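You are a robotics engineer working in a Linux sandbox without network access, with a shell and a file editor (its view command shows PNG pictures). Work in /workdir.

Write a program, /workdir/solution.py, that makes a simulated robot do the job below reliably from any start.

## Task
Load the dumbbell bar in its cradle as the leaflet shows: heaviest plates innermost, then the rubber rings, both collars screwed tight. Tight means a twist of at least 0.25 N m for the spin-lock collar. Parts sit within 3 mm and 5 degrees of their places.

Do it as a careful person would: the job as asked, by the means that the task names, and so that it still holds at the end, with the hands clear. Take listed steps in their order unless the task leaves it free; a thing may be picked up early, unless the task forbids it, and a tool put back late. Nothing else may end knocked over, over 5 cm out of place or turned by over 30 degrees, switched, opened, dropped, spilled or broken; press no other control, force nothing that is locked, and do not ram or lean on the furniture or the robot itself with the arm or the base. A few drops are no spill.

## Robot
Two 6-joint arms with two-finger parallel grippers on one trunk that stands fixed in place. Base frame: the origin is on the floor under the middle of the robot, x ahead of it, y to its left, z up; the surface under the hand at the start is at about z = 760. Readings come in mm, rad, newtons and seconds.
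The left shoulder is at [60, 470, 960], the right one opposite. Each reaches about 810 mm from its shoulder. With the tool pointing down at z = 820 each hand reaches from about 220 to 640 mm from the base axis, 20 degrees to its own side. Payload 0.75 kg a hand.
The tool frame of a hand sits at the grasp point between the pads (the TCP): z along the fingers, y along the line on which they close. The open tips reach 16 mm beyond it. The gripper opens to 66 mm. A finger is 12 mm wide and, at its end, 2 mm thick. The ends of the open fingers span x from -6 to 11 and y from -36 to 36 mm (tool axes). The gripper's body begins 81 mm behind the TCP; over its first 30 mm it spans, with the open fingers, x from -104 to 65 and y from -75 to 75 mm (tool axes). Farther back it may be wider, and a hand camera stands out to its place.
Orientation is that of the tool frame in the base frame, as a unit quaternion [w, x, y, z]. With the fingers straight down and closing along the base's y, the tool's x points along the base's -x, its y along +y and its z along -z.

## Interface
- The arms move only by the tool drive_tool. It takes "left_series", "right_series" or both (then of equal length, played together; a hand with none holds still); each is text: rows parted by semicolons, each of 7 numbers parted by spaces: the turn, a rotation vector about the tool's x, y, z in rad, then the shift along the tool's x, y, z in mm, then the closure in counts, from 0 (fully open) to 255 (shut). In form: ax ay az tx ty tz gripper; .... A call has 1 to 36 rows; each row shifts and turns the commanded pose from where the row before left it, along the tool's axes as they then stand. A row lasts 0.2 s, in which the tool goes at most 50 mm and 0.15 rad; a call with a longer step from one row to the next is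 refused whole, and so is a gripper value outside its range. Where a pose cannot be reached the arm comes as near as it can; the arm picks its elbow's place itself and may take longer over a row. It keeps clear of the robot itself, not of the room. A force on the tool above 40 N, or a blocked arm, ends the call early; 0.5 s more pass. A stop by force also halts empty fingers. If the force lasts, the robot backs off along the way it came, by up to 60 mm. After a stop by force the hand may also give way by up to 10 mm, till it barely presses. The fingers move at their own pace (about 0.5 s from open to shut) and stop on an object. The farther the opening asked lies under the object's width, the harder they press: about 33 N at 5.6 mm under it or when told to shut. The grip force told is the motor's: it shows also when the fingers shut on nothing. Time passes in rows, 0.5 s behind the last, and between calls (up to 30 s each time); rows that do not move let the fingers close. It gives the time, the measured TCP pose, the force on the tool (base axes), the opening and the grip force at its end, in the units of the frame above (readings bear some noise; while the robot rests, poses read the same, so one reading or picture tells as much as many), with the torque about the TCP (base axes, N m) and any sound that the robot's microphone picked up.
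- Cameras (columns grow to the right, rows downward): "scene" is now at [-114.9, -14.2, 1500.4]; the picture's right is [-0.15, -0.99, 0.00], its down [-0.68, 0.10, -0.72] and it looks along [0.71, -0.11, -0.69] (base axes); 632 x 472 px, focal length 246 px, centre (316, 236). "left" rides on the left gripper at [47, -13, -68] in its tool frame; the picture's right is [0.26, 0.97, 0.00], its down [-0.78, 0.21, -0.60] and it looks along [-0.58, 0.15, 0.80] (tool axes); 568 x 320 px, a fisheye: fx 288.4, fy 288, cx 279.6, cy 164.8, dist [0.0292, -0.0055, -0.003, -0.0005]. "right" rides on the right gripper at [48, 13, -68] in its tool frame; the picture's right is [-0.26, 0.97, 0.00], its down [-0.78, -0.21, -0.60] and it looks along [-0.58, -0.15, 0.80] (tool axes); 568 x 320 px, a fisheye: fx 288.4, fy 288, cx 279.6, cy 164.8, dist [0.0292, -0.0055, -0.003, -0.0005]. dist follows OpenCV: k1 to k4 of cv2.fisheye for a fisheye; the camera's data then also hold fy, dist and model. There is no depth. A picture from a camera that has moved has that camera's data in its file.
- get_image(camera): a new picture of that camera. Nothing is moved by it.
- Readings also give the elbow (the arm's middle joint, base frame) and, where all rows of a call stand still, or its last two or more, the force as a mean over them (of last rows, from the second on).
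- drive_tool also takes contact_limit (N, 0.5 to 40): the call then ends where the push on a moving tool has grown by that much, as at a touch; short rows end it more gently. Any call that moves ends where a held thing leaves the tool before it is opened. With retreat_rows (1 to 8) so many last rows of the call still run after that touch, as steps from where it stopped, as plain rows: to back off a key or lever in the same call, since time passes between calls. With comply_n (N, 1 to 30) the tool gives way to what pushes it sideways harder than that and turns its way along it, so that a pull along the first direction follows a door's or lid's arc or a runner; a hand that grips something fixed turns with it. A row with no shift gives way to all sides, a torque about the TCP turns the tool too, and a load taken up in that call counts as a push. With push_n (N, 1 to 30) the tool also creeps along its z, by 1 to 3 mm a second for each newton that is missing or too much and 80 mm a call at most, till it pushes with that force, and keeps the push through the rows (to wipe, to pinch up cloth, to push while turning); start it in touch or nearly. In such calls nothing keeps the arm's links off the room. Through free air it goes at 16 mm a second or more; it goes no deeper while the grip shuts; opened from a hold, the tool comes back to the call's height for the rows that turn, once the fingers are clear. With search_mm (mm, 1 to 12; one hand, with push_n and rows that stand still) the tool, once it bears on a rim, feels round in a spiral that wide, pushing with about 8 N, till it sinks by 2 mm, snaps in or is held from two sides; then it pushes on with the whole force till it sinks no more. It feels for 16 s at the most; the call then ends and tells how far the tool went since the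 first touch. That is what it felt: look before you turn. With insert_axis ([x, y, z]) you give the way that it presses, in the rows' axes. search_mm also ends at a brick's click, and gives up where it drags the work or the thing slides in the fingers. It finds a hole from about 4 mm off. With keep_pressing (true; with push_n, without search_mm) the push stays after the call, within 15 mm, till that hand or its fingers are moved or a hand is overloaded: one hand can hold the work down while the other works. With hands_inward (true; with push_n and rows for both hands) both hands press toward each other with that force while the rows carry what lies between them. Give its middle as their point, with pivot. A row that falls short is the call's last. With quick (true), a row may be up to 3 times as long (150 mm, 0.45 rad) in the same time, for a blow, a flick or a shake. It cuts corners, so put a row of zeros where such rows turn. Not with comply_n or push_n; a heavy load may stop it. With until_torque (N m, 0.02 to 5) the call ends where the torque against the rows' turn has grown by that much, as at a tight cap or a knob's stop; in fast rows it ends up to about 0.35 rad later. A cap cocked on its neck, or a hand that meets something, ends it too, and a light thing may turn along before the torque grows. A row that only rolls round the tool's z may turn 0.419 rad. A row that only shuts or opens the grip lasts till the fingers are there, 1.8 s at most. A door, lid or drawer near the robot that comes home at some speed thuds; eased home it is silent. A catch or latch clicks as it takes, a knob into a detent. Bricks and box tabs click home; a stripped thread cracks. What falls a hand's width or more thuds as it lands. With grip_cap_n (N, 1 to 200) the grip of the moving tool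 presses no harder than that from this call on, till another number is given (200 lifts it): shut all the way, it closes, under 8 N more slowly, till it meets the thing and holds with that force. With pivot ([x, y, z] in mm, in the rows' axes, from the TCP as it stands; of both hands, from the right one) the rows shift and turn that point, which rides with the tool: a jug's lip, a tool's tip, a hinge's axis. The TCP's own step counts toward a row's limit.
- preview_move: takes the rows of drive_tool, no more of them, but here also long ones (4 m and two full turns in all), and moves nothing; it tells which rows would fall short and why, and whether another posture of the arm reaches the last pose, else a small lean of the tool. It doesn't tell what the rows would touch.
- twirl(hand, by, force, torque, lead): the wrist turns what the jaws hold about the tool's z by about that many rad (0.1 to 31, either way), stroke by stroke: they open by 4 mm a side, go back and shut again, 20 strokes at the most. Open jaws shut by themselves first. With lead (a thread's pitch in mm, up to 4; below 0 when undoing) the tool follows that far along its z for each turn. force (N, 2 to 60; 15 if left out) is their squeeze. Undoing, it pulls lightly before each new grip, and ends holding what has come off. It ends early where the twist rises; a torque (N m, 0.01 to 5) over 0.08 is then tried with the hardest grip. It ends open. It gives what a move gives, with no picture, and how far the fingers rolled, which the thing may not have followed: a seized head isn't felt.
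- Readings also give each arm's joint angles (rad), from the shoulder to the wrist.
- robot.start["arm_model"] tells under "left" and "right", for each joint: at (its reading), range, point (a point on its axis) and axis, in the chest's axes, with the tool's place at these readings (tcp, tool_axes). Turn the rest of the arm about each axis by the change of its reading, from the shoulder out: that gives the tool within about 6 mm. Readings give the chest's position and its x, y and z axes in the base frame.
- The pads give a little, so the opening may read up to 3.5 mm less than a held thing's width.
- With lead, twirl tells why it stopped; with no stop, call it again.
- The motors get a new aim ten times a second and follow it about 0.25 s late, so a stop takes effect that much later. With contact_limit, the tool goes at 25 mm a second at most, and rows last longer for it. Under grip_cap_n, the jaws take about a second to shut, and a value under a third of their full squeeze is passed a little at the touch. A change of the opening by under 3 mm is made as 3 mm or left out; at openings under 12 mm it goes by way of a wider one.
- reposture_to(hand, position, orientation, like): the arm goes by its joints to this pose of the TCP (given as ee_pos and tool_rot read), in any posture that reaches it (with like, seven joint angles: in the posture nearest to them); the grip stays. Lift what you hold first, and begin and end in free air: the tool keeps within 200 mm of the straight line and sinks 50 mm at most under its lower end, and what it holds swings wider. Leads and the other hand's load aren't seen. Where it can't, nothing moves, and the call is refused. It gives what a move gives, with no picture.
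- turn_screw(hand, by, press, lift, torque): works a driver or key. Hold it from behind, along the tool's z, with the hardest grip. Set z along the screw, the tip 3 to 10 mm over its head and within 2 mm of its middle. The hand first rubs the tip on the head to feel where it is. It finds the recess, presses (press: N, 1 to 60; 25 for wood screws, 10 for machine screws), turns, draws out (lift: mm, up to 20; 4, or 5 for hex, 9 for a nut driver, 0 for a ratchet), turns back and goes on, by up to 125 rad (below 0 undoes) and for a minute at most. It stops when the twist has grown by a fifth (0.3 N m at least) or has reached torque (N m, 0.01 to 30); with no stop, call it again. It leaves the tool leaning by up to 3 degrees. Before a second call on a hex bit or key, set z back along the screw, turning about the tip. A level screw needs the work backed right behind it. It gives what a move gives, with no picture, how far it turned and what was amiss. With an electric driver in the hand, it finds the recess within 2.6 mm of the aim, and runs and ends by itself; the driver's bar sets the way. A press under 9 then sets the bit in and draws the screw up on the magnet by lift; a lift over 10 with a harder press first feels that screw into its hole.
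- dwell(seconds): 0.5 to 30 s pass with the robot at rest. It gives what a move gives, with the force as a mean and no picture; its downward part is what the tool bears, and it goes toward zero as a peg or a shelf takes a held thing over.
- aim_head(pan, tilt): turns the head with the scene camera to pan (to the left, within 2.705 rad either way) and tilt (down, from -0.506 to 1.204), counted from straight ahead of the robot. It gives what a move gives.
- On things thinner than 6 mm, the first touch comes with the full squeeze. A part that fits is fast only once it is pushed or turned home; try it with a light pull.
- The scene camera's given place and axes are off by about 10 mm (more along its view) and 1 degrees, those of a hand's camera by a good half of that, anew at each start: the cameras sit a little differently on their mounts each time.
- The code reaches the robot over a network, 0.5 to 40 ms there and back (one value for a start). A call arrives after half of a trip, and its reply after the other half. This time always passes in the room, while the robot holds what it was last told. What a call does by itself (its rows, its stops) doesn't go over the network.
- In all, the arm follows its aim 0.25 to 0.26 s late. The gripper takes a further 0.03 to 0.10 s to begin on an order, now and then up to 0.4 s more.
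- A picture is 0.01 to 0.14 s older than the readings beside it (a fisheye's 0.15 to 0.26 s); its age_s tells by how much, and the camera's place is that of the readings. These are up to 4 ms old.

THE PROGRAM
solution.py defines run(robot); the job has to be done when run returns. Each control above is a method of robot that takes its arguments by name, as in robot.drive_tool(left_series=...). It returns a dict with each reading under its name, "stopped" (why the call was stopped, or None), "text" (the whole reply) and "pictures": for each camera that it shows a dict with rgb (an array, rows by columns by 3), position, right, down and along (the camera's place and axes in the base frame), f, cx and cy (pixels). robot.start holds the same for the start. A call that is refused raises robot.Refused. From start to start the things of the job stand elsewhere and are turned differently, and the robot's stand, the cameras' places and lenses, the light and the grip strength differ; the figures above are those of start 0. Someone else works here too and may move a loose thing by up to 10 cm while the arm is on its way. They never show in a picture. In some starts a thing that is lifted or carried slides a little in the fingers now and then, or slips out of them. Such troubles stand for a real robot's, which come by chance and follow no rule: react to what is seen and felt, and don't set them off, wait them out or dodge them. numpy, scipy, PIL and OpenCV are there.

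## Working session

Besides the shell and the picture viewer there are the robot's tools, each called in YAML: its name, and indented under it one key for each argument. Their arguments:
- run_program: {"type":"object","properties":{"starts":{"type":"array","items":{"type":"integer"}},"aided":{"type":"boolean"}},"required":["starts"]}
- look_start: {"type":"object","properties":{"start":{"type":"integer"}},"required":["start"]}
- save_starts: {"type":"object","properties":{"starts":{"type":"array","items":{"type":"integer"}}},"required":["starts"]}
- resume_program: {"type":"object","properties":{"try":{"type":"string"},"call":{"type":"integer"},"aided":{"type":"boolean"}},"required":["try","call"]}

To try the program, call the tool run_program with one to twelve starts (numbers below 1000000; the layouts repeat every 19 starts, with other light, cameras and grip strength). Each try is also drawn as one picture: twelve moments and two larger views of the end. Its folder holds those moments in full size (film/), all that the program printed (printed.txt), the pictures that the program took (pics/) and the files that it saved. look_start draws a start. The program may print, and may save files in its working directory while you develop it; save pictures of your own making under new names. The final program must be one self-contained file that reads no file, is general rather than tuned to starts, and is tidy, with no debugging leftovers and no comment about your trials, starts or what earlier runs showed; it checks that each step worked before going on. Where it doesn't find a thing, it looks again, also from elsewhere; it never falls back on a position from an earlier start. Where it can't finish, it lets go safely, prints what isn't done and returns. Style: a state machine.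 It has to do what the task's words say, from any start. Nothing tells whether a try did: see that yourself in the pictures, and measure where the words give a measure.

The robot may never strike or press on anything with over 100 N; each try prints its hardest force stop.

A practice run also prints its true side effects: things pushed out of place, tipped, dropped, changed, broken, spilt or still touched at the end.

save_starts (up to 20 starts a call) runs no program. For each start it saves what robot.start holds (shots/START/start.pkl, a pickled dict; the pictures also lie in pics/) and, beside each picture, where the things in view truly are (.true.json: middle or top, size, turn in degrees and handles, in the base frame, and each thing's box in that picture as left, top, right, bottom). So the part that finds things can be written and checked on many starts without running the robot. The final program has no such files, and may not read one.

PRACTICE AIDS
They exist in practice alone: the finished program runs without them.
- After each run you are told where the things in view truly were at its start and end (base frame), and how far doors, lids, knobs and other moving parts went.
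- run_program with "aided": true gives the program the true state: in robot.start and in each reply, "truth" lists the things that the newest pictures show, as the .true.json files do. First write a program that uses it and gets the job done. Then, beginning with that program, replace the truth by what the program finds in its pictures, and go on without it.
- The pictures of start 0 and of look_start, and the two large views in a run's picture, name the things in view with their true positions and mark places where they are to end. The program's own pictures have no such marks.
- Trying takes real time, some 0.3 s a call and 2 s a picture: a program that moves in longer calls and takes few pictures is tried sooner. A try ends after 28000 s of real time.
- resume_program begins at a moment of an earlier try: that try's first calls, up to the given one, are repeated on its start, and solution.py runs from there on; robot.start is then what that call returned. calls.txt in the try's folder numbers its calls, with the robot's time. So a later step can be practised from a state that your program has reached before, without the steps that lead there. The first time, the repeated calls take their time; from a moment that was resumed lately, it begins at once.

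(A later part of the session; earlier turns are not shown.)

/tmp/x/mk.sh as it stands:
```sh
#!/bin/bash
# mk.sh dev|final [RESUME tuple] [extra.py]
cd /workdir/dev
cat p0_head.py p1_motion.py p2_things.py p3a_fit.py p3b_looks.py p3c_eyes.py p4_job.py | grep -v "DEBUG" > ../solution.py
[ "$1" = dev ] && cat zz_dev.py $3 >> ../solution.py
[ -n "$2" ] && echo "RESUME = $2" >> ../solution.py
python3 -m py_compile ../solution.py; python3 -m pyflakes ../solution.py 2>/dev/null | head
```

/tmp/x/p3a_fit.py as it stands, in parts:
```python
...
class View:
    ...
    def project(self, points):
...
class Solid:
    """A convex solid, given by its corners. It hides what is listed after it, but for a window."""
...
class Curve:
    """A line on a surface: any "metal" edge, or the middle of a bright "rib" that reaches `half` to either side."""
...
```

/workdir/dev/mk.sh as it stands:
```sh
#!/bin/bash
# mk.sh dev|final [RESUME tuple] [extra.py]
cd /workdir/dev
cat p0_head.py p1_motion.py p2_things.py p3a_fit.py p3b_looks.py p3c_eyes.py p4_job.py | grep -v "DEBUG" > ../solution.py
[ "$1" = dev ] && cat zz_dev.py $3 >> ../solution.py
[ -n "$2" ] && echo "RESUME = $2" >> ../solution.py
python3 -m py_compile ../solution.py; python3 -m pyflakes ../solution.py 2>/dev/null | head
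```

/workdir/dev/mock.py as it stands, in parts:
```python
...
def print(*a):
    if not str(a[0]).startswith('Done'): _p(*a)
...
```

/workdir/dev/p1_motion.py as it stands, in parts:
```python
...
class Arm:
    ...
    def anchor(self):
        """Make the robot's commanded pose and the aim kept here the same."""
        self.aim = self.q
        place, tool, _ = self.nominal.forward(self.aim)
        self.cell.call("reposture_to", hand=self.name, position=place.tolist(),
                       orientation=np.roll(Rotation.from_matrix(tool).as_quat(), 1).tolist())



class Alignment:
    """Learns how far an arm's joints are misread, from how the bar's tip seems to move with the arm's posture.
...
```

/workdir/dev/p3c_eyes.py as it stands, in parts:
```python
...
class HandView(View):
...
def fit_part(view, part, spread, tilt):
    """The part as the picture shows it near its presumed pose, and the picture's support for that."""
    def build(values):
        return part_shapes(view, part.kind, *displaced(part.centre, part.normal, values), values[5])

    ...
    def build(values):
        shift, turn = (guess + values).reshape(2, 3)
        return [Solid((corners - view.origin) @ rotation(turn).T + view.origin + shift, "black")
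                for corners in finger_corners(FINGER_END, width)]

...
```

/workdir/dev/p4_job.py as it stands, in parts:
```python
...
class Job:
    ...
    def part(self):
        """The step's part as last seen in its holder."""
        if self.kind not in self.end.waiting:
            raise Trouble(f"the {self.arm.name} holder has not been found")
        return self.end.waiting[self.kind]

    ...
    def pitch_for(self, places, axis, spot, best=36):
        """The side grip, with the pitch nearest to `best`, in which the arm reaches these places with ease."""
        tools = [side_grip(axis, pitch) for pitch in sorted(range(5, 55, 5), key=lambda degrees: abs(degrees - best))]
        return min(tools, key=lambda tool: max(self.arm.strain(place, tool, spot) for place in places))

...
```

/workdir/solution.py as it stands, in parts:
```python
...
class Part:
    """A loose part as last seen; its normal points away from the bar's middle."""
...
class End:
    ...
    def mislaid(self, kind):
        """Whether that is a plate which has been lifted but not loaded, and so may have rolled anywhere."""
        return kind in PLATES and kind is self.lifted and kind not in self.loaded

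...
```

```bash
cd /workdir && cat dev/p3c_eyes.py
```

```text
# ---------------------------------------------------------------- finding the things

SURE = 0.62               # with less support for a fit, a wider search is tried as well


class HandView(View):
    """A hand camera's picture, placed by where the camera really sits on the hand."""

    def __init__(self, picture, pose, mount, width):
        super().__init__(picture)
        self.tcp, self.tool = pose
        self.origin, self.axes = self.tcp + self.tool @ mount[0], mount[1] @ self.tool.T
        self.fingers = [Solid(self.tcp + corners @ self.tool.T)
                        for sections in (FINGER_END, FINGER_ROOT) for corners in finger_corners(sections, width)]


def fit_part(view, part, spread, tilt):
    """The part as the picture shows it near its presumed pose, and the picture's support for that."""
    def build(values):
        return part_shapes(view, part.kind, *displaced(part.centre, part.normal, values), values[5])

    fit = fit_outlines(view, build, [*np.broadcast_to(spread, 3), *np.broadcast_to(tilt, 2), 0.06])
    return Part(part.kind, *displaced(part.centre, part.normal, fit.values)), fit.support(part.kind.look)


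def fit_mount(view, width, depth):
    """By how much the fingers seem shifted and turned to a camera that sits about `depth` off along its view."""
    guess = np.r_[view.axes[2] * depth, ORIGIN]

    def build(values):
        shift, turn = (guess + values).reshape(2, 3)
        return [Solid((corners - view.origin) @ rotation(turn).T + view.origin + shift, "black")
                for corners in finger_corners(FINGER_END, width)]

    fit = fit_outlines(view, build, [4, 4, 4, 0.006, 0.006, 0.006])
    fit.values += guess
    return fit


def search_part(view, end, part, reach):
    """The part of that kind that stands upright in this end's holder within `reach` of where it was, or None."""
    kind = part.kind
    places = [place for place in view.patches(kind.look, HOLDER_FLOOR + kind.radius, 2 * kind.radius)
              if norm((place - part.centre)[:2]) < reach and end.distance(place) > 0 and not end.bears(place)]
    places.sort(key=lambda place: norm(place - part.centre))
    if kind is COLLAR:
        places = [part.centre] + [place + part.normal * 8 for place in places]
    fits = [fit_part(view, Part(kind, place, part.normal), (11, 11, 6), (0.08, 0.03)) for place in places[:5]]
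    found, support = max(fits, key=lambda fit: fit[1], default=(None, 0.0))
    return found if support > max(kind.support, 0.46) else None


class Eyes:
    """Keeps what is known of the things up to date from pictures; raises Trouble where it cannot see them."""

    def __init__(self, cell):
        self.cell, self.mounts = cell, {}

    def calibrate(self, arm):
        """Find where a hand's camera really sits, from the outlines of the fingers."""
        errors = []
        for opening in (30, 48, 66):
            arm.jaws(opening)
            view, (tcp, tool, _) = View(self.cell.picture(arm.name)), arm.nominal.forward(arm.q)
            view.origin, view.axes = origin, axes = tool.T @ (view.origin - tcp), view.axes @ tool
            fit = max((fit_mount(view, arm.width, depth) for depth in range(-27, 28, 9)), key=lambda fit: fit.merit)
            if fit.support() > 0.52:
                errors.append(fit.values)
        if not errors:
            raise Trouble(f"the {arm.name} camera does not show the fingers")
        shift, turn = np.median(errors, axis=0).reshape(2, 3)
        self.mounts[arm.name] = origin - shift @ rotation(turn), axes @ rotation(turn)

    def look(self, arm):
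        view = HandView(self.cell.picture(arm.name), arm.pose(), self.mounts[arm.name], arm.width)
        view.block(view.fingers)
        return view

    def survey(self, ends):
        """Place the bar and the plates roughly, by the head's camera."""
        view = View(self.cell.picture("scene"))
        best, middle, axis = 0.35, None, None
        for place in view.patches("black", TABLE + 25, 180):
            place[2] = BAR_HEIGHT
            fit = fit_outlines(view, lambda values: cradle_shapes(view, *displaced(place, LEFT, values)),
                               [15, 15, 4, 0.1, 0.01])
            if fit.support() > best:
                best, (middle, axis) = fit.support(), displaced(place, LEFT, fit.values)
        if middle is None:
            raise Trouble("the head's camera does not show the cradle")
        for end in ends:
            outward = unit(across(axis, UP)) * end.side
            end.tip = across(middle, UP) + UP * BAR_HEIGHT + outward * BAR_HALF
            end.alignment.restart(end.tip, outward)
            plates = [search_part(view, end, Part(kind, end.point(BAR_HALF + 100), end.outward), 400)
                      for kind in PLATES if kind not in end.loaded and not end.mislaid(kind)]
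            end.note_row([plate for plate in plates if plate])

    def find(self, end, part):
        """Look for a part in its holder from afar; gives None if it does not show."""
        return search_part(self.look(end.arm), end, part, 30 if end.mislaid(part.kind) else 190)

    def seek(self, end, kind):
        """Look for a plate that stands or leans anywhere on this end's side; gives None if it does not show."""
        view = self.look(end.arm)
        places = [place for place in view.patches(kind.look, TABLE + kind.radius, 2 * kind.radius)
                  if end.distance(place) > 0 and norm(place - end.tip) < 350]
        normals = [rotation(UP * np.radians(yaw)) @ unit(end.outward + UP * lean)
                   for yaw in range(-60, 91, 30) for lean in (0.0, 0.4)]
        fits = [fit_part(view, Part(kind, place, normal), (12, 12, 8), 0.18) for place in places[:4] for normal in normals]
        fits = [fit_part(view, part, 7, 0.08) for part, _ in sorted(fits, key=lambda fit: -fit[1])[:4]]
        fits = [(part, support) for part, support in fits if support > 0.75 and part.standing()]
        return max(fits, key=lambda fit: fit[1], default=(None,))[0]

    def refine(self, end, part, spread, tilt):
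        """Look at a part in its holder from near by."""
        view = self.look(end.arm)
        found, support = fit_part(view, part, spread, tilt)
        if support < SURE:
            other, better = fit_part(view, part, np.multiply(spread, 2.5), 1.5 * tilt)
            found, support = (other, better) if better > support + 0.05 else (found, support)
        if support < part.kind.support:
            raise Trouble(f"the {end.arm.name} {part.kind.name} is no longer where it was")
        return found

    @staticmethod
    def fit_held(view, held):
        """Fit a held part, given and found in the tool frame; it may have slid down in the fingers."""
        kind, fingers, down = held.kind, view.blocked, unit(view.tool.T @ -UP * [1, 0, 1])
        view.blocked = np.zeros_like(fingers) if kind in PLATES else fingers
        ways, tilt = np.array([down, LEFT, np.cross(down, LEFT)]), 0.05 if kind is COLLAR else 0.012
        spread = [*((5.0, 0.3, 1.0) if kind is RING else (3.0, 0.6, 3.0)), tilt, tilt, 0.06]
        best, found = 0.42, None
        for slid in (0, 8, 16, 24, 32):
            def pose(values):
                return displaced(view.tcp + view.tool @ (held.centre + down * slid + values[:3] @ ways),
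                                 view.tool @ held.normal, np.r_[ORIGIN, values[3:]])

            fit = fit_outlines(view, lambda values: part_shapes(view, kind, *pose(values), values[5]), spread)
            if fit.support() > best:
                best, found = fit.support() + 0.06, Part(kind, *pose(fit.values))
            if best > 0.85:
                break
        view.blocked = fingers
        if found is None:
            raise Trouble(f"the {kind.name} is not to be seen in the hand")
        view.block(part_shapes(view, kind, found.centre, found.normal)[2:])
        return Part(kind, view.tool.T @ (found.centre - view.tcp), view.tool.T @ found.normal)

    @staticmethod
    def fit_bar(view, end, spread, slack, cradle=False):
        """Fit one end of the bar; each gap in its load may have changed by about `slack`."""
        def pose(values):
            distances = np.array(list(end.loaded.values())) + np.cumsum(values[8:])
            return *displaced(end.tip, end.outward, values), dict(zip(end.loaded, distances))

        def attempt(shift, roll):
            def build(values):
                tip, axis, loaded = pose(values)
                shapes = bar_shapes(view, tip, axis, loaded, values[5], roll + values[6])
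                return shapes + (cradle_shapes(view, tip - axis * BAR_HALF, axis, values[7]) if cradle else [])

            tilt = min(0.005 * shift.max(), 0.1)
            fit = fit_outlines(view, build, [*shift, tilt, tilt, 0.3, 0.1, tilt / 2, *[slack] * len(end.loaded)])
            fit.values[6] += roll
            return fit

        spread = np.broadcast_to(spread, 3)
        fit = attempt(spread, end.roll)
        if fit.support() < SURE:
            wide = attempt(2.3 * spread, end.roll)
            fit, spread = (wide, 2.3 * spread) if wide.support() > SURE else (fit, spread)
        if COLLAR in end.loaded and fit.support(COLLAR.look) < 0.55:
            fit = max(fit, *(attempt(spread, end.roll + turn) for turn in (-0.35, 0.35)), key=lambda one: one.merit)
        if fit.support() < 0.5:
            raise Trouble(f"the {end.arm.name} end of the bar is not where it was")
        tip, axis, end.loaded = pose(fit.values)
        end.tip, end.roll = end.alignment.sight(tip, axis), fit.values[6]
        return fit
```

```bash
cd /workdir && cat dev/p4_job.py
```

```text
# ---------------------------------------------------------------- the job

FINGERTIPS = np.array([-1.8, 0.0, 16.0])    # the edge that leads when both fingers push
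GAP = 4.0                 # between a part and the bar's tip before it is fed on
CLEARANCE = 98.0          # by which a part is raised to pass over the holder's rail and the bar's tip
LOBE = np.pi / 3          # from one lobe of the collar to the next
STROKE = 2 * LOBE
SNUG, TIGHT = 0.2, 0.45   # N m as read, which includes about 0.1 N m of the wrist's own friction
TRIES = 6                 # troubles borne in one step


class Job:
    """The state machine. Each state is a method that returns the name of the next one."""

    def __init__(self, robot):
        self.cell = Cell(robot)
        self.eyes = Eyes(self.cell)
        arms = Arm(self.cell, "left"), Arm(self.cell, "right")
        self.ends = [End(arm, side, Alignment(arm)) for arm, side in zip(arms, (1, -1))]
        self.steps = [(end, kind) for kind in ORDER for end in self.ends] + [(self.ends[0], COLLAR)]
        self.end, self.kind = self.steps[0]
        self.held = None      # the part in the hand, in the tool frame
        self.slot = None      # the joints at which it was taken
        self.line = None      # where its middle is fed from, and the tool's axes for that
        self.troubles, self.trouble = 0, None
        self.state = "wake"

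    def advance(self):
        try:
            return getattr(self, self.state)()
        except (Trouble, np.linalg.LinAlgError, cv2.error) as trouble:
            self.troubles, self.trouble = self.troubles + 1, trouble
            print(f"Trouble in {self.state}: {trouble}")
            return "recover" if self.troubles <= TRIES else "give_up"

    @property
    def arm(self):
        return self.end.arm

    @property
    def part(self):
        """The step's part as last seen in its holder."""
        if self.kind not in self.end.waiting:
            raise Trouble(f"the {self.arm.name} holder has not been found")
        return self.end.waiting[self.kind]

    # -- moves that several states share

    def pitch_for(self, places, axis, spot, best=36):
        """The side grip, with the pitch nearest to `best`, in which the arm reaches these places with ease."""
        tools = [side_grip(axis, pitch) for pitch in sorted(range(5, 55, 5), key=lambda degrees: abs(degrees - best))]
        return min(tools, key=lambda tool: max(self.arm.strain(place, tool, spot) for place in places))

    @staticmethod
    def rise(arm):
        """Take an empty hand up above all the things."""
        at = arm.pose()[0]
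        missing = TABLE + 200 - at[2]
        if missing > 10:
            arm.shift((UP + 0.4 * unit(across(arm.chain.points[0] - at, UP))) * missing)

    def park(self, end):
        arm, place, tool = end.arm, np.array([300.0, end.side * 400.0, TABLE + 300]), side_grip(LEFT, 0)
        try:
            self.rise(arm)
            arm.move(place, tool, pace=38)
        except OutOfReach:
            arm.follow([arm.solve(place, tool, arm.chain.zero)])

    def slide(self, spot, tool, origin, direction, length, force, most, wiggle=0.0):
        """Push from origin till `length` is covered or `most` newtons move nothing; gives the way covered.

        Where the thing catches, it is wiggled sideways by that much.
        """
        arm, step, aside = self.arm, 3.0, ORIGIN
        covered = (arm.pose(spot)[0] - origin) @ direction
        for count in range(50):
            if covered > length - 0.5 or force > most:
                break
            step = min(step, length - covered, max(length - covered - 2.0, 1.0))
            arm.press(origin + aside + direction * (covered + step), tool, spot, direction * max(force, 0.01))
            before, covered = covered, (arm.pose(spot)[0] - origin) @ direction
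            gain = covered - before
            if gain < max(0.8, 0.5 * step):
                aside = wiggle * (force > 2.5) * rotation(direction * 2.4 * count) @ unit(across([1, 0, 0], direction))
                force += max(1.0, 0.35 * force)
            elif gain > step + 2.0:
                force = max(force - 1.0, 0.0)
            step = float(np.clip(gain * 1.5, 0.5, 7.0))
        return covered

    def feel_in(self, origin, tool):
        """Rub the held part round on the bar's tip till it sinks on; gives the origin of the line on which it did."""
        arm, inward = self.arm, -self.end.outward
        ahead = np.cross(inward, UP)
        arm.press(origin + inward * (GAP + 1.0), tool, arm.spot, inward * 0.01)
        for count in range(22):
            radius, angle = 1.05 * np.sqrt(max(count - 1, 0)), 2.4 * count
            line = origin + radius * (ahead * np.cos(angle) + UP * np.sin(angle))
            covered = (arm.pose(arm.spot)[0] - origin) @ inward
            arm.press(line + inward * (covered + 1.5), tool, arm.spot, inward * (1.5 if count < 2 else 2.7 + count / 9))
            way = arm.pose(arm.spot)[0] - origin
            if way @ inward > GAP + 5.5:
                return origin + across(way, inward)
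        raise Trouble(f"the {self.kind.name} does not go onto the bar")

    def check_hold(self):
        """Feel and see how the part sits in the fingers; gives the picture."""
        if not self.gripping():
            raise Trouble(f"the {self.kind.name} has left the fingers")
        view = self.eyes.look(self.arm)
        self.held = self.eyes.fit_held(view, self.held)
        self.arm.spot = self.held.centre
        return view

    def gripping(self):
        low, high = (44, 57) if self.kind is COLLAR else (self.kind.thickness - 3.5, self.kind.thickness + 3)
        return low < self.arm.width < high

    def holding(self):
        return self.held is not None and self.gripping()

    def over_slot(self):
        return norm((self.arm.pose()[0] - self.arm.chain.forward(self.slot)[0])[:2]) < 25

    def back_off(self):
        """Draw the held part off the bar, if it is on it or at its tip."""
        arm, end = self.arm, self.end
        at = arm.pose(arm.spot)[0]
        missing = BAR_HALF + self.kind.thickness / 2 + 30 - end.distance(at)
        if missing > 0 and norm(across(at - end.tip, end.outward)) < 40:
            arm.shift(end.outward * missing, pace=8)

    def set_down(self):
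        at, tool = self.arm.pose(self.arm.spot)
        self.slide(self.arm.spot, tool, at, -UP, at[2] - TABLE, 1.0, 8.0)
        self.let_go()

    def withdraw(self):
        """Take the hand, which carries nothing, away from the things."""
        arm = self.arm
        if arm.pose()[0][2] < TABLE + 185:
            self.let_go()
        arm.weight, arm.spot, self.held = 0.0, ORIGIN, None
        self.park(self.end)

    def let_go(self):
        """Open the fingers and draw them back the way they came."""
        arm, kind = self.arm, self.kind
        arm.weight, arm.spot, self.held = 0.0, ORIGIN, None
        arm.relax()
        arm.jaws(66 if kind is COLLAR else max(kind.thickness + 8, arm.width))
        arm.shift(-arm.pose()[1][:, 2] * (kind.radius + 25), pace=15)

    def overlook(self, place):
        """Hold the empty hand over a place, with its camera looking toward the bar's middle."""
        arm = self.arm
        arm.jaws(66, wait=False)
        tools = [fork_grip(self.end.outward, lean + 5 * (self.troubles % 3)) for lean in (10, 20, 30)]
        poses = [(place - tool[:, 2] * 110, tool) for tool in tools]
        arm.move(*min(poses, key=lambda pose: arm.strain(*pose)), pace=38)

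    def see_bar(self, spread, slack, cradle=False):
        """Look at the bar's end with an empty hand, and check that its outermost part is on it."""
        end = self.end
        fit = self.eyes.fit_bar(self.eyes.look(self.arm), end, spread, slack, cradle)
        if end.loaded and fit.support(end.outermost.look) < 0.28:
            raise Trouble(f"the {end.outermost.name} does not show on the bar")

    # -- states: finding the way about

    def wake(self):
        for end in self.ends:
            end.arm.anchor()
            self.park(end)
            self.eyes.calibrate(end.arm)
        return "survey"

    def survey(self):
        pan, tilt = ((0.0, 0.8), (0.0, 0.65), (0.3, 0.8), (-0.3, 0.8), (0.0, 1.0))[self.troubles % 5]
        self.cell.call("aim_head", pan=pan, tilt=tilt)
        self.eyes.survey(self.ends)
        return "sight_bar"

    def sight_bar(self):
        end = self.end
        self.overlook(end.point(BAR_HALF + 30))
        self.see_bar(np.maximum(end.alignment.doubt(), 7.0), 3.0, cradle=True)
        if end.outermost is COLLAR:
            return "take_collar"
        return "push" if end.loaded and (self.kind in end.loaded or end.slack > end.outermost.play + 3) else "find"

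    def find(self):
        arm, end, kind = self.arm, self.end, self.kind
        arm.jaws(66, wait=False)
        for along in (0, 70, -70):
            centre = self.part.centre + end.row * along
            height = TABLE + 200 - centre[2]
            if kind is COLLAR:
                arm.move(centre + UP * height + end.row * 80, fork_grip(end.row, 15), pace=38)
            else:
                axis = rotation(UP * -end.side * np.radians(25 + 10 * (self.troubles % 2))) @ end.row * end.side
                place = centre + height * (UP - 0.65 * np.cross(axis, UP))
                arm.move(place, self.pitch_for([place], axis, ORIGIN, best=10), pace=38)
            found = self.eyes.find(end, self.part)
            if found:
                end.note_found(found)
                return "grasp"
            if end.mislaid(kind):
                return "seek"
        raise Trouble(f"the {arm.name} {kind.name} is not to be seen")

    def seek(self):
        """Look over the table for a plate that has fallen."""
        end = self.end
        for out, ahead in ((70, 0), (170, 0), (90, -110), (90, 110)):
            self.overlook(end.point(BAR_HALF + out) + [ahead, 0, 0])
            found = self.eyes.seek(end, self.kind)
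            if found:
                end.note_found(found)
                return "grasp"
        raise Trouble(f"the {self.arm.name} {self.kind.name} stands nowhere within reach")

    # -- states: fetching a part

    def grasp(self):
        arm, end, kind = self.arm, self.end, self.kind
        spot = np.array(kind.spot, float)
        if kind is COLLAR:
            hover, near, spreads = spot + [5, 0, 70], spot + [3, 0, 8], (8.0, 4.5)
            tool = fork_grip(self.part.normal, 30)
        else:
            hover, near, spreads = np.array([-5.0, end.side * 18.0, kind.radius + 50]), spot + [0, 0, 5], (8.0, 2.0)
            tool = self.pitch_for([self.part.centre], self.part.normal * end.side, spot, 30 if end.mislaid(kind) else 36)
            arm.jaws(kind.thickness + 28, wait=False)
        if kind is RING:    # seen edge on it tells little of its depth, so that is taken from the plate before it
            end.waiting[kind], spreads = end.like_last(self.part), ((2.0, 7.0, 2.0), (0.8, 2.0, 0.8))
        normal = tool.T @ self.part.normal
        arm.move(self.part.centre, tool, hover)
        end.waiting[kind] = self.eyes.refine(end, self.part, spreads[0], 0.04)
        tool = turn_onto(tool @ normal, self.part.normal) @ tool
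        if kind is not COLLAR:
            arm.move(self.part.centre, tool, np.array([spot[0] - 8, 0, kind.radius + 28]), pace=15)
        arm.move(self.part.centre, tool, near, pace=12)
        end.waiting[kind] = self.eyes.refine(end, self.part, spreads[1], 0.015)
        arm.move(self.part.centre, tool, spot, pace=8, within=1.2)
        arm.jaws(0)
        if not self.gripping():
            raise Trouble(f"the fingers missed the {kind.name}")
        self.held, self.slot, end.lifted = Part(kind, spot, normal), arm.q, kind
        return "lift"

    def lift(self):
        arm = self.arm
        arm.weight, arm.spot = self.kind.mass * 9.81, self.held.centre
        tcp, tool = arm.pose()
        arm.shift(UP * 25, pace=8)
        try:
            self.check_hold()
        finally:
            self.end.foot = tcp + tool @ self.held.centre - UP * self.kind.radius
        if not self.held.well_held():
            raise Trouble(f"the {self.kind.name} has slid in the fingers")
        return "carry"

    def carry(self):
        arm, end, kind = self.arm, self.end, self.kind
        goal = end.point(BAR_HALF + kind.thickness / 2 + 40)
        if kind is COLLAR:
            tool = fork_grip(end.outward, 30)
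        else:
            tool = self.pitch_for([goal, end.point(BAR_HALF - 25)], end.outward * end.side, arm.spot)
        lookout = goal + UP * (8, -2, -10)[self.troubles % 3]
        self.travel(lookout + end.outward * 30, tool)
        arm.move(lookout, tool, arm.spot, pace=15)
        self.line = goal, tool
        return "aim"

    def travel(self, goal, tool):
        """Carry the held part over the holder's rail and the bar's tip, and lower it to a place."""
        arm = self.arm
        at = arm.pose(arm.spot)[0]
        if norm((goal - at)[:2]) > 60:
            height = HOLDER_FLOOR + self.kind.radius + CLEARANCE
            for place, axes in ((at, None), (goal, tool)):
                arm.move(across(place, UP) + UP * height, axes, arm.spot, pace=22)
        arm.move(goal, tool, arm.spot, pace=18)

    # -- states: putting it on the bar

    def aim(self):
        arm, end, kind = self.arm, self.end, self.kind
        first = 4.0 + end.alignment.doubt()
        for gap, spread, above in ((20.0, first, 1.5), (GAP, 4.0, 0.0), (GAP, (2.2, 0.8, 2.2), 0.0)):
            self.eyes.fit_bar(self.check_hold(), end, spread, 1.0)
            tool = turn_onto(self.line[1] @ self.held.normal, end.outward) @ self.line[1]
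            origin = end.point(BAR_HALF + gap + kind.thickness / 2)
            self.line = origin, tool
            if norm(origin - arm.pose(arm.spot)[0]) > 1.0:
                arm.move(origin + UP * above, tool, arm.spot, pace=8, within=None if above else 1.0)
        return "thread"

    def thread(self):
        arm, end, kind = self.arm, self.end, self.kind
        origin, tool = self.line
        start = BAR_HALF + kind.thickness / 2 + GAP
        length = start - min(kind.home + kind.short + max(end.slack, 0) * (kind is not COLLAR), BAR_HALF - 7)
        while arm.chain.inverse(origin - end.outward * (length + 10), tool, arm.q, arm.spot) is None and length > 20:
            length -= 3
        origin = self.feel_in(origin, tool)
        covered = self.slide(arm.spot, tool, origin, -end.outward, length, 1.0, 6.0 + 0.5 * len(end.loaded), wiggle=0.8)
        arm.relax()
        if start - covered > BAR_HALF - 4.5 or not self.gripping():
            raise Trouble(f"the {kind.name} does not go far enough onto the bar")
        end.loaded[kind], end.roll = start - covered, 0.0
        self.let_go()
        if kind is COLLAR:
            return "sight_bar"
        arm.shift(UP * 40 + end.outward * 50)
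        return "push"

    def push(self):
        """Push the outermost part home with both fingertips astride the bar."""
        arm, end = self.arm, self.end
        kind, tool = end.outermost, fork_grip(end.outward, 45)
        arm.jaws(min(50, 1.6 * kind.radius), wait=False)
        arm.move(end.point(BAR_HALF + 45) + UP * 70, tool, FINGERTIPS)
        extra, reached = 0.0, False
        for attempt in range(5):
            arm.move(end.point(BAR_HALF + 25) + UP * 15, tool, FINGERTIPS, pace=20)
            self.see_bar(2.4 if attempt else 5.0, 3.0)
            left = end.slack - kind.play
            if left < 1.0 + 0.4 * attempt:
                break
            if attempt == 4:
                raise Trouble(f"the {kind.name} stays {end.slack:.0f} mm from its place")
            extra = min(extra + 0.8 * left * reached, 7.0)      # the fingers end that much short of where they seem
            length = 5 + left + extra
            origin = end.point(end.loaded[kind] + kind.thickness / 2 + 5) + UP * 4
            arm.move(origin, tool, FINGERTIPS, pace=10, within=2)
            most = 3 + 0.35 * end.loose_weight + 2 * attempt
            covered = self.slide(FINGERTIPS, tool, origin, -end.outward, length, 1.5, most)
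            reached = covered > length - 1.0
            end.loaded[kind] -= max(covered - 5 - extra, 0)
            end.close_up()
        arm.shift(UP * 95 + end.outward * 20)
        return "step_done" if self.kind in end.loaded else "find"

    # -- states: screwing a collar

    def take_collar(self):
        arm, end = self.arm, self.end
        arm.move(end.point(BAR_HALF + 65) + UP * 100, fork_grip(end.outward, 45))
        arm.move(end.point(BAR_HALF + 42) + UP * 50, fork_grip(end.outward, 68), pace=15)
        self.see_bar(6.0, 1.5)
        arm.move(end.point(BAR_HALF + 29) + UP * 3, fork_grip(end.outward, 90), pace=10, within=2)
        self.see_bar(4.0, 1.5)
        arm.move(end.point(end.loaded[COLLAR] + 28), fork_grip(end.outward, 90), pace=8, within=1.5)
        self.see_bar(2.4, 1.0)
        return "screw"

    def screw(self):
        """Turn the collar till two grips in a row find it tight.

        While the other end is open, the collar is only started on its thread, lest a jolt shake that end's load off.
        """
        end, tight = self.end, False
        alone = any(COLLAR not in other.loaded for other in self.ends)
        for stroke in range(30):
            if stroke % 3 == 0:
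                self.face_collar()
                self.see_bar(1.5, 1.0)
                if alone and end.slack < 8.0:
                    return "leave_collar"
            was_tight, tight = tight, self.turn_collar(gently=tight) >= TIGHT
            if was_tight and tight:
                self.see_bar(1.5, 1.0)
                if end.slack > 2.0:
                    raise Trouble(f"the collar is stiff {end.slack:.0f} mm from its place")
                return "leave_collar"
        raise Trouble("the collar does not come tight")

    def face_collar(self):
        """Put the open fingers round the collar, in line with its lobes; gives the turn that the wrist has left."""
        end = self.end
        used = (end.roll + 0.15) % LOBE - 0.15
        tool = fork_grip(end.outward, 90) @ rotation([0, 0, used - STROKE * (end.side > 0)])
        self.arm.move(end.point(end.loaded[COLLAR] + 11), tool, pace=8, within=1.0)
        return STROKE - used

    def turn_collar(self, gently):
        """One stroke, ended early once the collar is tight; gives the last twist."""
        arm, end = self.arm, self.end
        stroke = self.face_collar()
        arm.jaws(0)
        if not self.gripping():
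            raise Trouble("the fingers missed the collar")
        q, angle, twist = arm.q, 0.0, 0.0
        while angle < stroke - 0.05 and twist < TIGHT:
            angle = min(angle + (0.1 if gently or twist > SNUG else LOBE / 3), stroke)
            twist = arm.roll(q, angle, -end.outward * 2.5)
        level, upward = square_axes(end.outward)
        jaws = arm.pose()[1][:, 1]
        end.roll = np.arctan2(jaws @ upward, jaws @ level)
        end.loaded[COLLAR] = max(end.loaded[COLLAR] - THREAD_PITCH * angle / (2 * np.pi), COLLAR.home)
        end.close_up()
        arm.relax()
        arm.jaws(66)
        return twist

    def leave_collar(self):
        arm, end = self.arm, self.end
        arm.shift(end.outward * (BAR_HALF + 27 - end.distance(arm.pose()[0])), pace=12)
        arm.move(end.point(BAR_HALF + 42) + UP * 50, fork_grip(end.outward, 68), pace=15)
        arm.move(end.point(BAR_HALF + 65) + UP * 110, fork_grip(end.outward, 45))
        return "step_done"

    # -- states: ending a step, well or not

    def step_done(self):
        self.park(self.end)
        self.steps.pop(0)
        self.troubles = 0
        if not self.steps:
            print("Done: the bar is loaded and both collars are tight.")
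            return None
        self.end, self.kind = self.steps[0]
        return "sight_bar"

    def recover(self):
        if self.holding():
            self.back_off()
            return "put_back" if self.over_slot() or self.troubles % 3 == 0 else "carry"
        self.withdraw()
        self.arm.anchor()
        if self.end.mislaid(self.kind) and self.troubles % 3:
            return "find"
        return "survey" if len(self.eyes.mounts) == len(self.ends) else "wake"

    def put_back(self):
        """Stand the held part in its slot again."""
        arm = self.arm
        centre, tool, _ = arm.chain.forward(self.slot, np.array(self.kind.spot, float))
        if not self.over_slot():
            above = centre + UP * CLEARANCE
            if arm.shoulder_load(arm.q) > arm.LIFT_LIMIT:       # nearer the shoulder, the arm can raise it again
                self.travel(above + 90 * unit(across(arm.chain.points[0] - centre, UP)), tool)
            self.travel(above, tool)
            arm.move(centre + UP * 50, tool, arm.spot, pace=12)
        for aside in (0, 2, -2, 4, -4):
            height = (arm.pose(arm.spot)[0] - centre)[2]
            origin = centre + self.end.row * aside + UP * height
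            if self.slide(arm.spot, tool, origin, -UP, height + 2, 1.0, 8.0) > height - 4:
                break
        self.let_go()
        self.rise(arm)
        return "sight_bar"

    def give_up(self):
        """Let go safely: a held part goes back into its slot, or else down onto what is under it."""
        for action in (self.back_off, self.put_back, self.set_down):
            with suppress(Trouble):
                if self.holding():
                    action()
        with suppress(Trouble):
            self.withdraw()
        print(f"Stopped, as {self.trouble}. Not done: "
              + ", ".join(dict.fromkeys(f"{end.arm.name} {kind.name}" for end, kind in self.steps)))
        return None


def run(robot):
    job = Job(robot)
    while job.state:
        job.state = job.advance()
```

```bash
cd /workdir && mkdir -p dev/old10 && cp dev/p0_head.py dev/p1_motion.py dev/p2_things.py dev/p3*.py dev/p4_job.py dev/old10/ && dev/mk.sh final && awk 'length>120{print FILENAME": "FNR": "length": "$0}' solution.py; python3 -m pycodestyle --max-line-length=120 solution.py 2>&1 | head -20; python3 -m pyflakes solution.py; wc solution.py; cat dev/mock.py | head -80
```

```text
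solution.py: 715: 121:     middles = [view.project(build(values)[0].corners.mean(axis=0)) for values in (0 * spread, *np.diag(spread)[:3] / 10)]
solution.py: 789: 122:     return [Curve(near, kind.look), Curve(star, kind.look), Solid(star, window=near), Curve(far), Solid(star, window=far)]
solution.py: 948: 123:         fits = [fit_part(view, Part(kind, place, normal), (12, 12, 8), 0.18) for place in places[:4] for normal in normals]
solution.py: 1253: 121:             tool = self.pitch_for([self.part.centre], self.part.normal * end.side, spot, 30 if end.mislaid(kind) else 36)
python3.13: No module named pycodestyle
 1494  8848 72361 solution.py
"""kinematic dry run over all layouts: mock.py [starts]"""
import sys,pickle,json,glob; sys.path.insert(0,'/workdir/dev')
DEBUG=None
for f in ('p0_head','p1_motion','p2_things','p3a_fit','p3b_looks','p3c_eyes','p4_job'): exec(compile(open(f'/workdir/dev/{f}.py').read(),f+'.py','exec'))
np.set_printoptions(precision=1,suppress=True,linewidth=220)
class R:
    Refused=RuntimeError
def go(s,seed,putback):
    rng=np.random.default_rng(seed); r=R(); r.start=pickle.load(open(f'/workdir/shots/{s}/start.pkl','rb'))
    T=[t for f in glob.glob(f'/workdir/shots/{s}/pics/*.true.json') for t in json.load(open(f))['things']]
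    B=np.array({11:(475,170,850.),13:(475,-80,850.),14:(475,-80,850.),17:(525,-30,850.)}.get(s,(475,70,850.) if s in(1,5,6,7,8,12,18) else (525,20,850.)))
    Q={}; W={}; note={}
    def mx(k,v,tag):
        if v>note.get(k,(-1e9,))[0]: note[k]=(round(float(v),2),tag)
    Arm.q=property(lambda a: Q.setdefault(a.name,np.array(a.reading('joint angles'))[a.chain.live]).copy())
    Arm.width=property(lambda a: W.get(a.name,66)); Arm.lead=lambda a,q,w: np.zeros(6); Arm.flex=lambda a,q,f,sp: np.zeros(6)
    def send(a,aims,rest=1,**o):
        for q in aims:
            tag=f'{a.name[0]}:{job.state}:{job.kind.look}'
            if q[1]<a.q[1]-2e-3: mx('liftload',a.shoulder_load(a.q),tag)
            mx('step',np.abs(q-a.q).max(),tag); mx('-q4',-q[4],tag); mx('-q2',-q[2],tag); mx('q3',abs(q[3]),tag)
            mx('limit',-np.min(np.r_[q-a.chain.range[:,0],a.chain.range[:,1]-q]),tag)
            Q[a.name]=q.copy(); a.aim=q
            if job.held and job.state in('thread',) and job.kind is not COLLAR:
                t=a.pose()[1]; mx('pitchdev',np.degrees(norm(rotation_vector(t@job.line[1].T))),tag); mx('normdev',np.degrees(norm(np.cross(t[:,1],job.line[1][:,1]))),tag)
            if job.held and job.kind is not COLLAR: mx('pitch',np.degrees(np.arccos(-a.pose()[1][2,2])),tag)
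    Arm.send=send; Arm.anchor=lambda a: None; Cell.call=lambda *a,**k: None
    def jaws(a,o,wait=True): W[a.name]=o if o else (50 if job.kind is COLLAR else job.kind.thickness)
    Arm.jaws=jaws; Arm.roll=lambda a,q,angle,f: 0.5
    err={h:rng.normal(size=6)*np.radians([1,.5,.7,2.5,1.3,2]) for h in('left','right')}
    def seen(a,p,u):
        t,Rt,_=a.nominal.forward(a.q+err[a.name]); t2,R2=a.pose(); return t2+R2@Rt.T@(p-t)+rng.normal(size=3),unit(R2@Rt.T@u+rng.normal(size=3)*0.008)
    def true(end,k):
        name={RING:'rubber ring',COLLAR:'spin-lock collar'}.get(k,'change plate')
        c=[t for t in T if t['name']==name and abs(t['size'][0]-2*k.radius)<2 and (t['centre'][1]-B[1])*end.side>0]
        if c: return np.array(c[0]['centre'])
        i=([BLUE,GREEN,RING,RED,COLLAR,YELLOW] if end.side>0 else [BLUE,RING,GREEN,RED,COLLAR,YELLOW]).index(k)
        return np.array([B[0]-170,B[1]+end.side*(85+46*i),769+k.radius])
    def survey(e,ends):
        h=rng.normal(size=3)*[11,11,3]
        for end in ends:
            u=np.array([0,end.side,0.]); end.tip=B+h*[1,1,0]+u*BAR_HALF; end.alignment.restart(end.tip,unit(u+[rng.normal()*0.013,0,0]))
            end.note_row([Part(k,true(end,k)+h,end.outward) for k in PLATES if k not in end.loaded])
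    def see(e,end,p,*a): return Part(p.kind,*seen(end.arm,true(end,p.kind),LEFT*end.side))
    def bar(v,end,*a,**k):
        p,u=seen(end.arm,B+LEFT*end.side*BAR_HALF,LEFT*end.side); mx('surprise',np.abs((p-end.tip)/np.maximum(a[0],2)).max(),job.state+job.kind.look); end.tip=end.alignment.sight(p,u)
        if end.outermost is COLLAR and job.state=='screw': end.loaded[COLLAR]=130
        return Fit(None,0,np.ones(99,bool),np.array([end.outermost.look if end.loaded else '']*99))
    Eyes.survey=survey; Eyes.find=Eyes.refine=see; Eyes.look=lambda *a: None; Eyes.fit_held=staticmethod(lambda v,h: h); Eyes.fit_bar=staticmethod(bar)
    Eyes.calibrate=lambda e,a: e.mounts.update({a.name:0})
    job=Job(r); done=set()
    while job.state:
        job.state=job.advance()
        if putback and job.state=='thread' and (job.end.side,job.kind) not in done: done.add((job.end.side,job.kind)); job.troubles=3; job.state='recover'
    print('dq',[np.abs(err[e.arm.name]-e.arm.nominal.zero+e.arm.chain.zero).max().round(3) for e in job.ends],s,seed,' '.join(f'{k}={v[0]}({v[1]})' for k,v in note.items() if v[0]>dict(liftload=12.05,step=.5,q3=1.45,limit=-.1,pitchdev=9,normdev=1.5,pitch=58)[k] ) if 0 else ' '.join(f'{k}={v[0]}({v[1]})' for k,v in note.items() if v[0]>{'liftload':12.1,'step':.5,'q3':2.1,'limit':-.1,'pitchdev':9,'normdev':1.5,'pitch':52,'-q4':-.3,'-q2':-.45,'surprise':0}[k]))
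_p=print
def print(*a):
    if not str(a[0]).startswith('Done'): _p(*a)
pb=int(sys.argv[1]); n=int(sys.argv[2])
for s in map(int,sys.argv[3:]):
    for seed in range(n): go(s,seed+s*100,pb)
python3.13: No module named pyflakes
```

```bash
cd /workdir && python3 - <<'EOF'
import re
def sub(f,a,b):
    s=open(f).read(); assert s.count(a)==1,(f,a,s.count(a)); open(f,'w').write(s.replace(a,b))
sub('dev/p3a_fit.py','''    middles = [view.project(build(values)[0].corners.mean(axis=0)) for values in (0 * spread, *np.diag(spread)[:3] / 10)]
''','''    nudges = 0 * spread, *np.diag(spread)[:3] / 10
    middles = [view.project(build(values)[0].corners.mean(axis=0)) for values in nudges]
''')
sub('dev/p3b_looks.py','''    return [Curve(near, kind.look), Curve(star, kind.look), Solid(star, window=near), Curve(far), Solid(star, window=far)]
''','''    return [Curve(near, kind.look), Curve(star, kind.look), Solid(star, window=near),
            Curve(far), Solid(star, window=far)]
''')
sub('dev/p3c_eyes.py','''        fits = [fit_part(view, Part(kind, place, normal), (12, 12, 8), 0.18) for place in places[:4] for normal in normals]
''','''        fits = [fit_part(view, Part(kind, place, normal), (12, 12, 8), 0.18)
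                for place in places[:4] for normal in normals]
''')
sub('dev/p4_job.py','''            tool = self.pitch_for([self.part.centre], self.part.normal * end.side, spot, 30 if end.mislaid(kind) else 36)
''','''            pitch = 30 if end.mislaid(kind) else 36
            tool = self.pitch_for([self.part.centre], self.part.normal * end.side, spot, pitch)
''')
sub('dev/p1_motion.py','''.tolist())



class Alignment''','''.tolist())


class Alignment''')
sub('dev/p4_job.py','''        Where the thing catches, it is wiggled sideways by that much.
''','''        Where the thing catches, it is moved to and fro sideways by `wiggle`.
''')
for f in ('p1_motion','p2_things','p3a_fit','p3b_looks','p3c_eyes','p4_job'):
    s=open(f'dev/{f}.py').read()
    open(f'dev/{f}.py','w').write('\n\n'+s.strip('\n')+'\n')
s=open('dev/p0_head.py').read(); open('dev/p0_head.py','w').write(s.strip('\n')+'\n')
EOF
dev/mk.sh final
cat > dev/lint.py <<'EOF'
import ast,re,collections,sys
src=open('/workdir/solution.py').read(); t=ast.parse(src)
names=collections.Counter(re.findall(r'[A-Za-z_][A-Za-z_0-9]*',src))
for n in ast.walk(t):
    if isinstance(n,(ast.FunctionDef,ast.ClassDef)) and names[n.name]<2: print('unused def',n.name)
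    if isinstance(n,(ast.Import,ast.ImportFrom)):
        for a in n.names:
            if names[(a.asname or a.name)]<2: print('unused import',a.name)
    if isinstance(n,ast.FunctionDef):
        st={x.id for x in ast.walk(n) if isinstance(x,ast.Name) and isinstance(x.ctx,ast.Store)}|{a.arg for a in n.args.args}
        ld={x.id for x in ast.walk(n) if isinstance(x,ast.Name) and isinstance(x.ctx,ast.Load)}
        for v in st-ld-{'_','self'}: print('unused local',n.name,v)
for n in t.body:
    if isinstance(n,ast.Assign):
        for x in ast.walk(n.targets[0]):
            if isinstance(x,ast.Name) and names[x.id]<2: print('unused const',x.id)
at_s={x.attr for x in ast.walk(t) if isinstance(x,ast.Attribute) and isinstance(x.ctx,ast.Store)}
at_l={x.attr for x in ast.walk(t) if isinstance(x,ast.Attribute) and isinstance(x.ctx,ast.Load)}
print('attrs never read',at_s-at_l)
for i,l in enumerate(src.split('\n')):
    if len(l)>120 or l.rstrip()!=l: print('line',i+1,len(l))
print('triple blank',[src[:m.start()].count('\n') for m in re.finditer(r'\n\n\n\n',src)])
print(re.findall(r'(?i).*(?:debug|trial|truth|start [0-9]|open\().*',src))
EOF
python3 dev/lint.py; export OMP_NUM_THREADS=1 OPENBLAS_NUM_THREADS=1; time python3 dev/mock.py 0 1 0 1 11 13 17
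```

```text
unused def run
unused local outline view
unused local points outline
unused local cover view
unused local cover pixels
unused const THREAD_START
attrs never read set()
triple blank []
[]
dq [np.float64(0.004), np.float64(0.009)] 0 0 surprise=1.63(screwchrome)
dq [np.float64(0.004), np.float64(0.005)] 1 100 surprise=1.69(screwchrome)
dq [np.float64(0.003), np.float64(0.002)] 11 1100 -q2=-0.38(r:carry:blue) surprise=1.66(take_collarchrome) pitchdev=12.97(r:thread:blue)
dq [np.float64(0.005), np.float64(0.024)] 13 1300 surprise=2.07(sight_barred)
dq [np.float64(0.012), np.float64(0.014)] 17 1700 surprise=2.17(aimblue)
real	0m21.200s
user	0m20.928s
sys	0m0.104s
```

```bash
cd /workdir && sed -i '/^THREAD_START = /d' dev/p2_things.py && dev/mk.sh final && python3 dev/lint.py; tail -12 solution.py; cp solution.py dev/sol_final_a.py; cat dev/tr.sh; ls runs | tail -3
```

```text
unused def run
unused local outline view
unused local points outline
unused local cover pixels
unused local cover view
attrs never read set()
triple blank []
[]
                    action()
        with suppress(Trouble):
            self.withdraw()
        print(f"Stopped, as {self.trouble}. Not done: "
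              + ", ".join(dict.fromkeys(f"{end.arm.name} {kind.name}" for end, kind in self.steps)))
        return None


def run(robot):
    job = Job(robot)
    while job.state:
        job.state = job.advance()
#!/bin/bash
# tr.sh run [context]  -> lines before each trouble
for d in "$@"; do echo "#### $d"; grep -v "      press" runs/$d/out.txt | grep -B${B:-3} '^!!' | cut -c1-${W:-220}; done
035_start14
035_start2
035_start5
```

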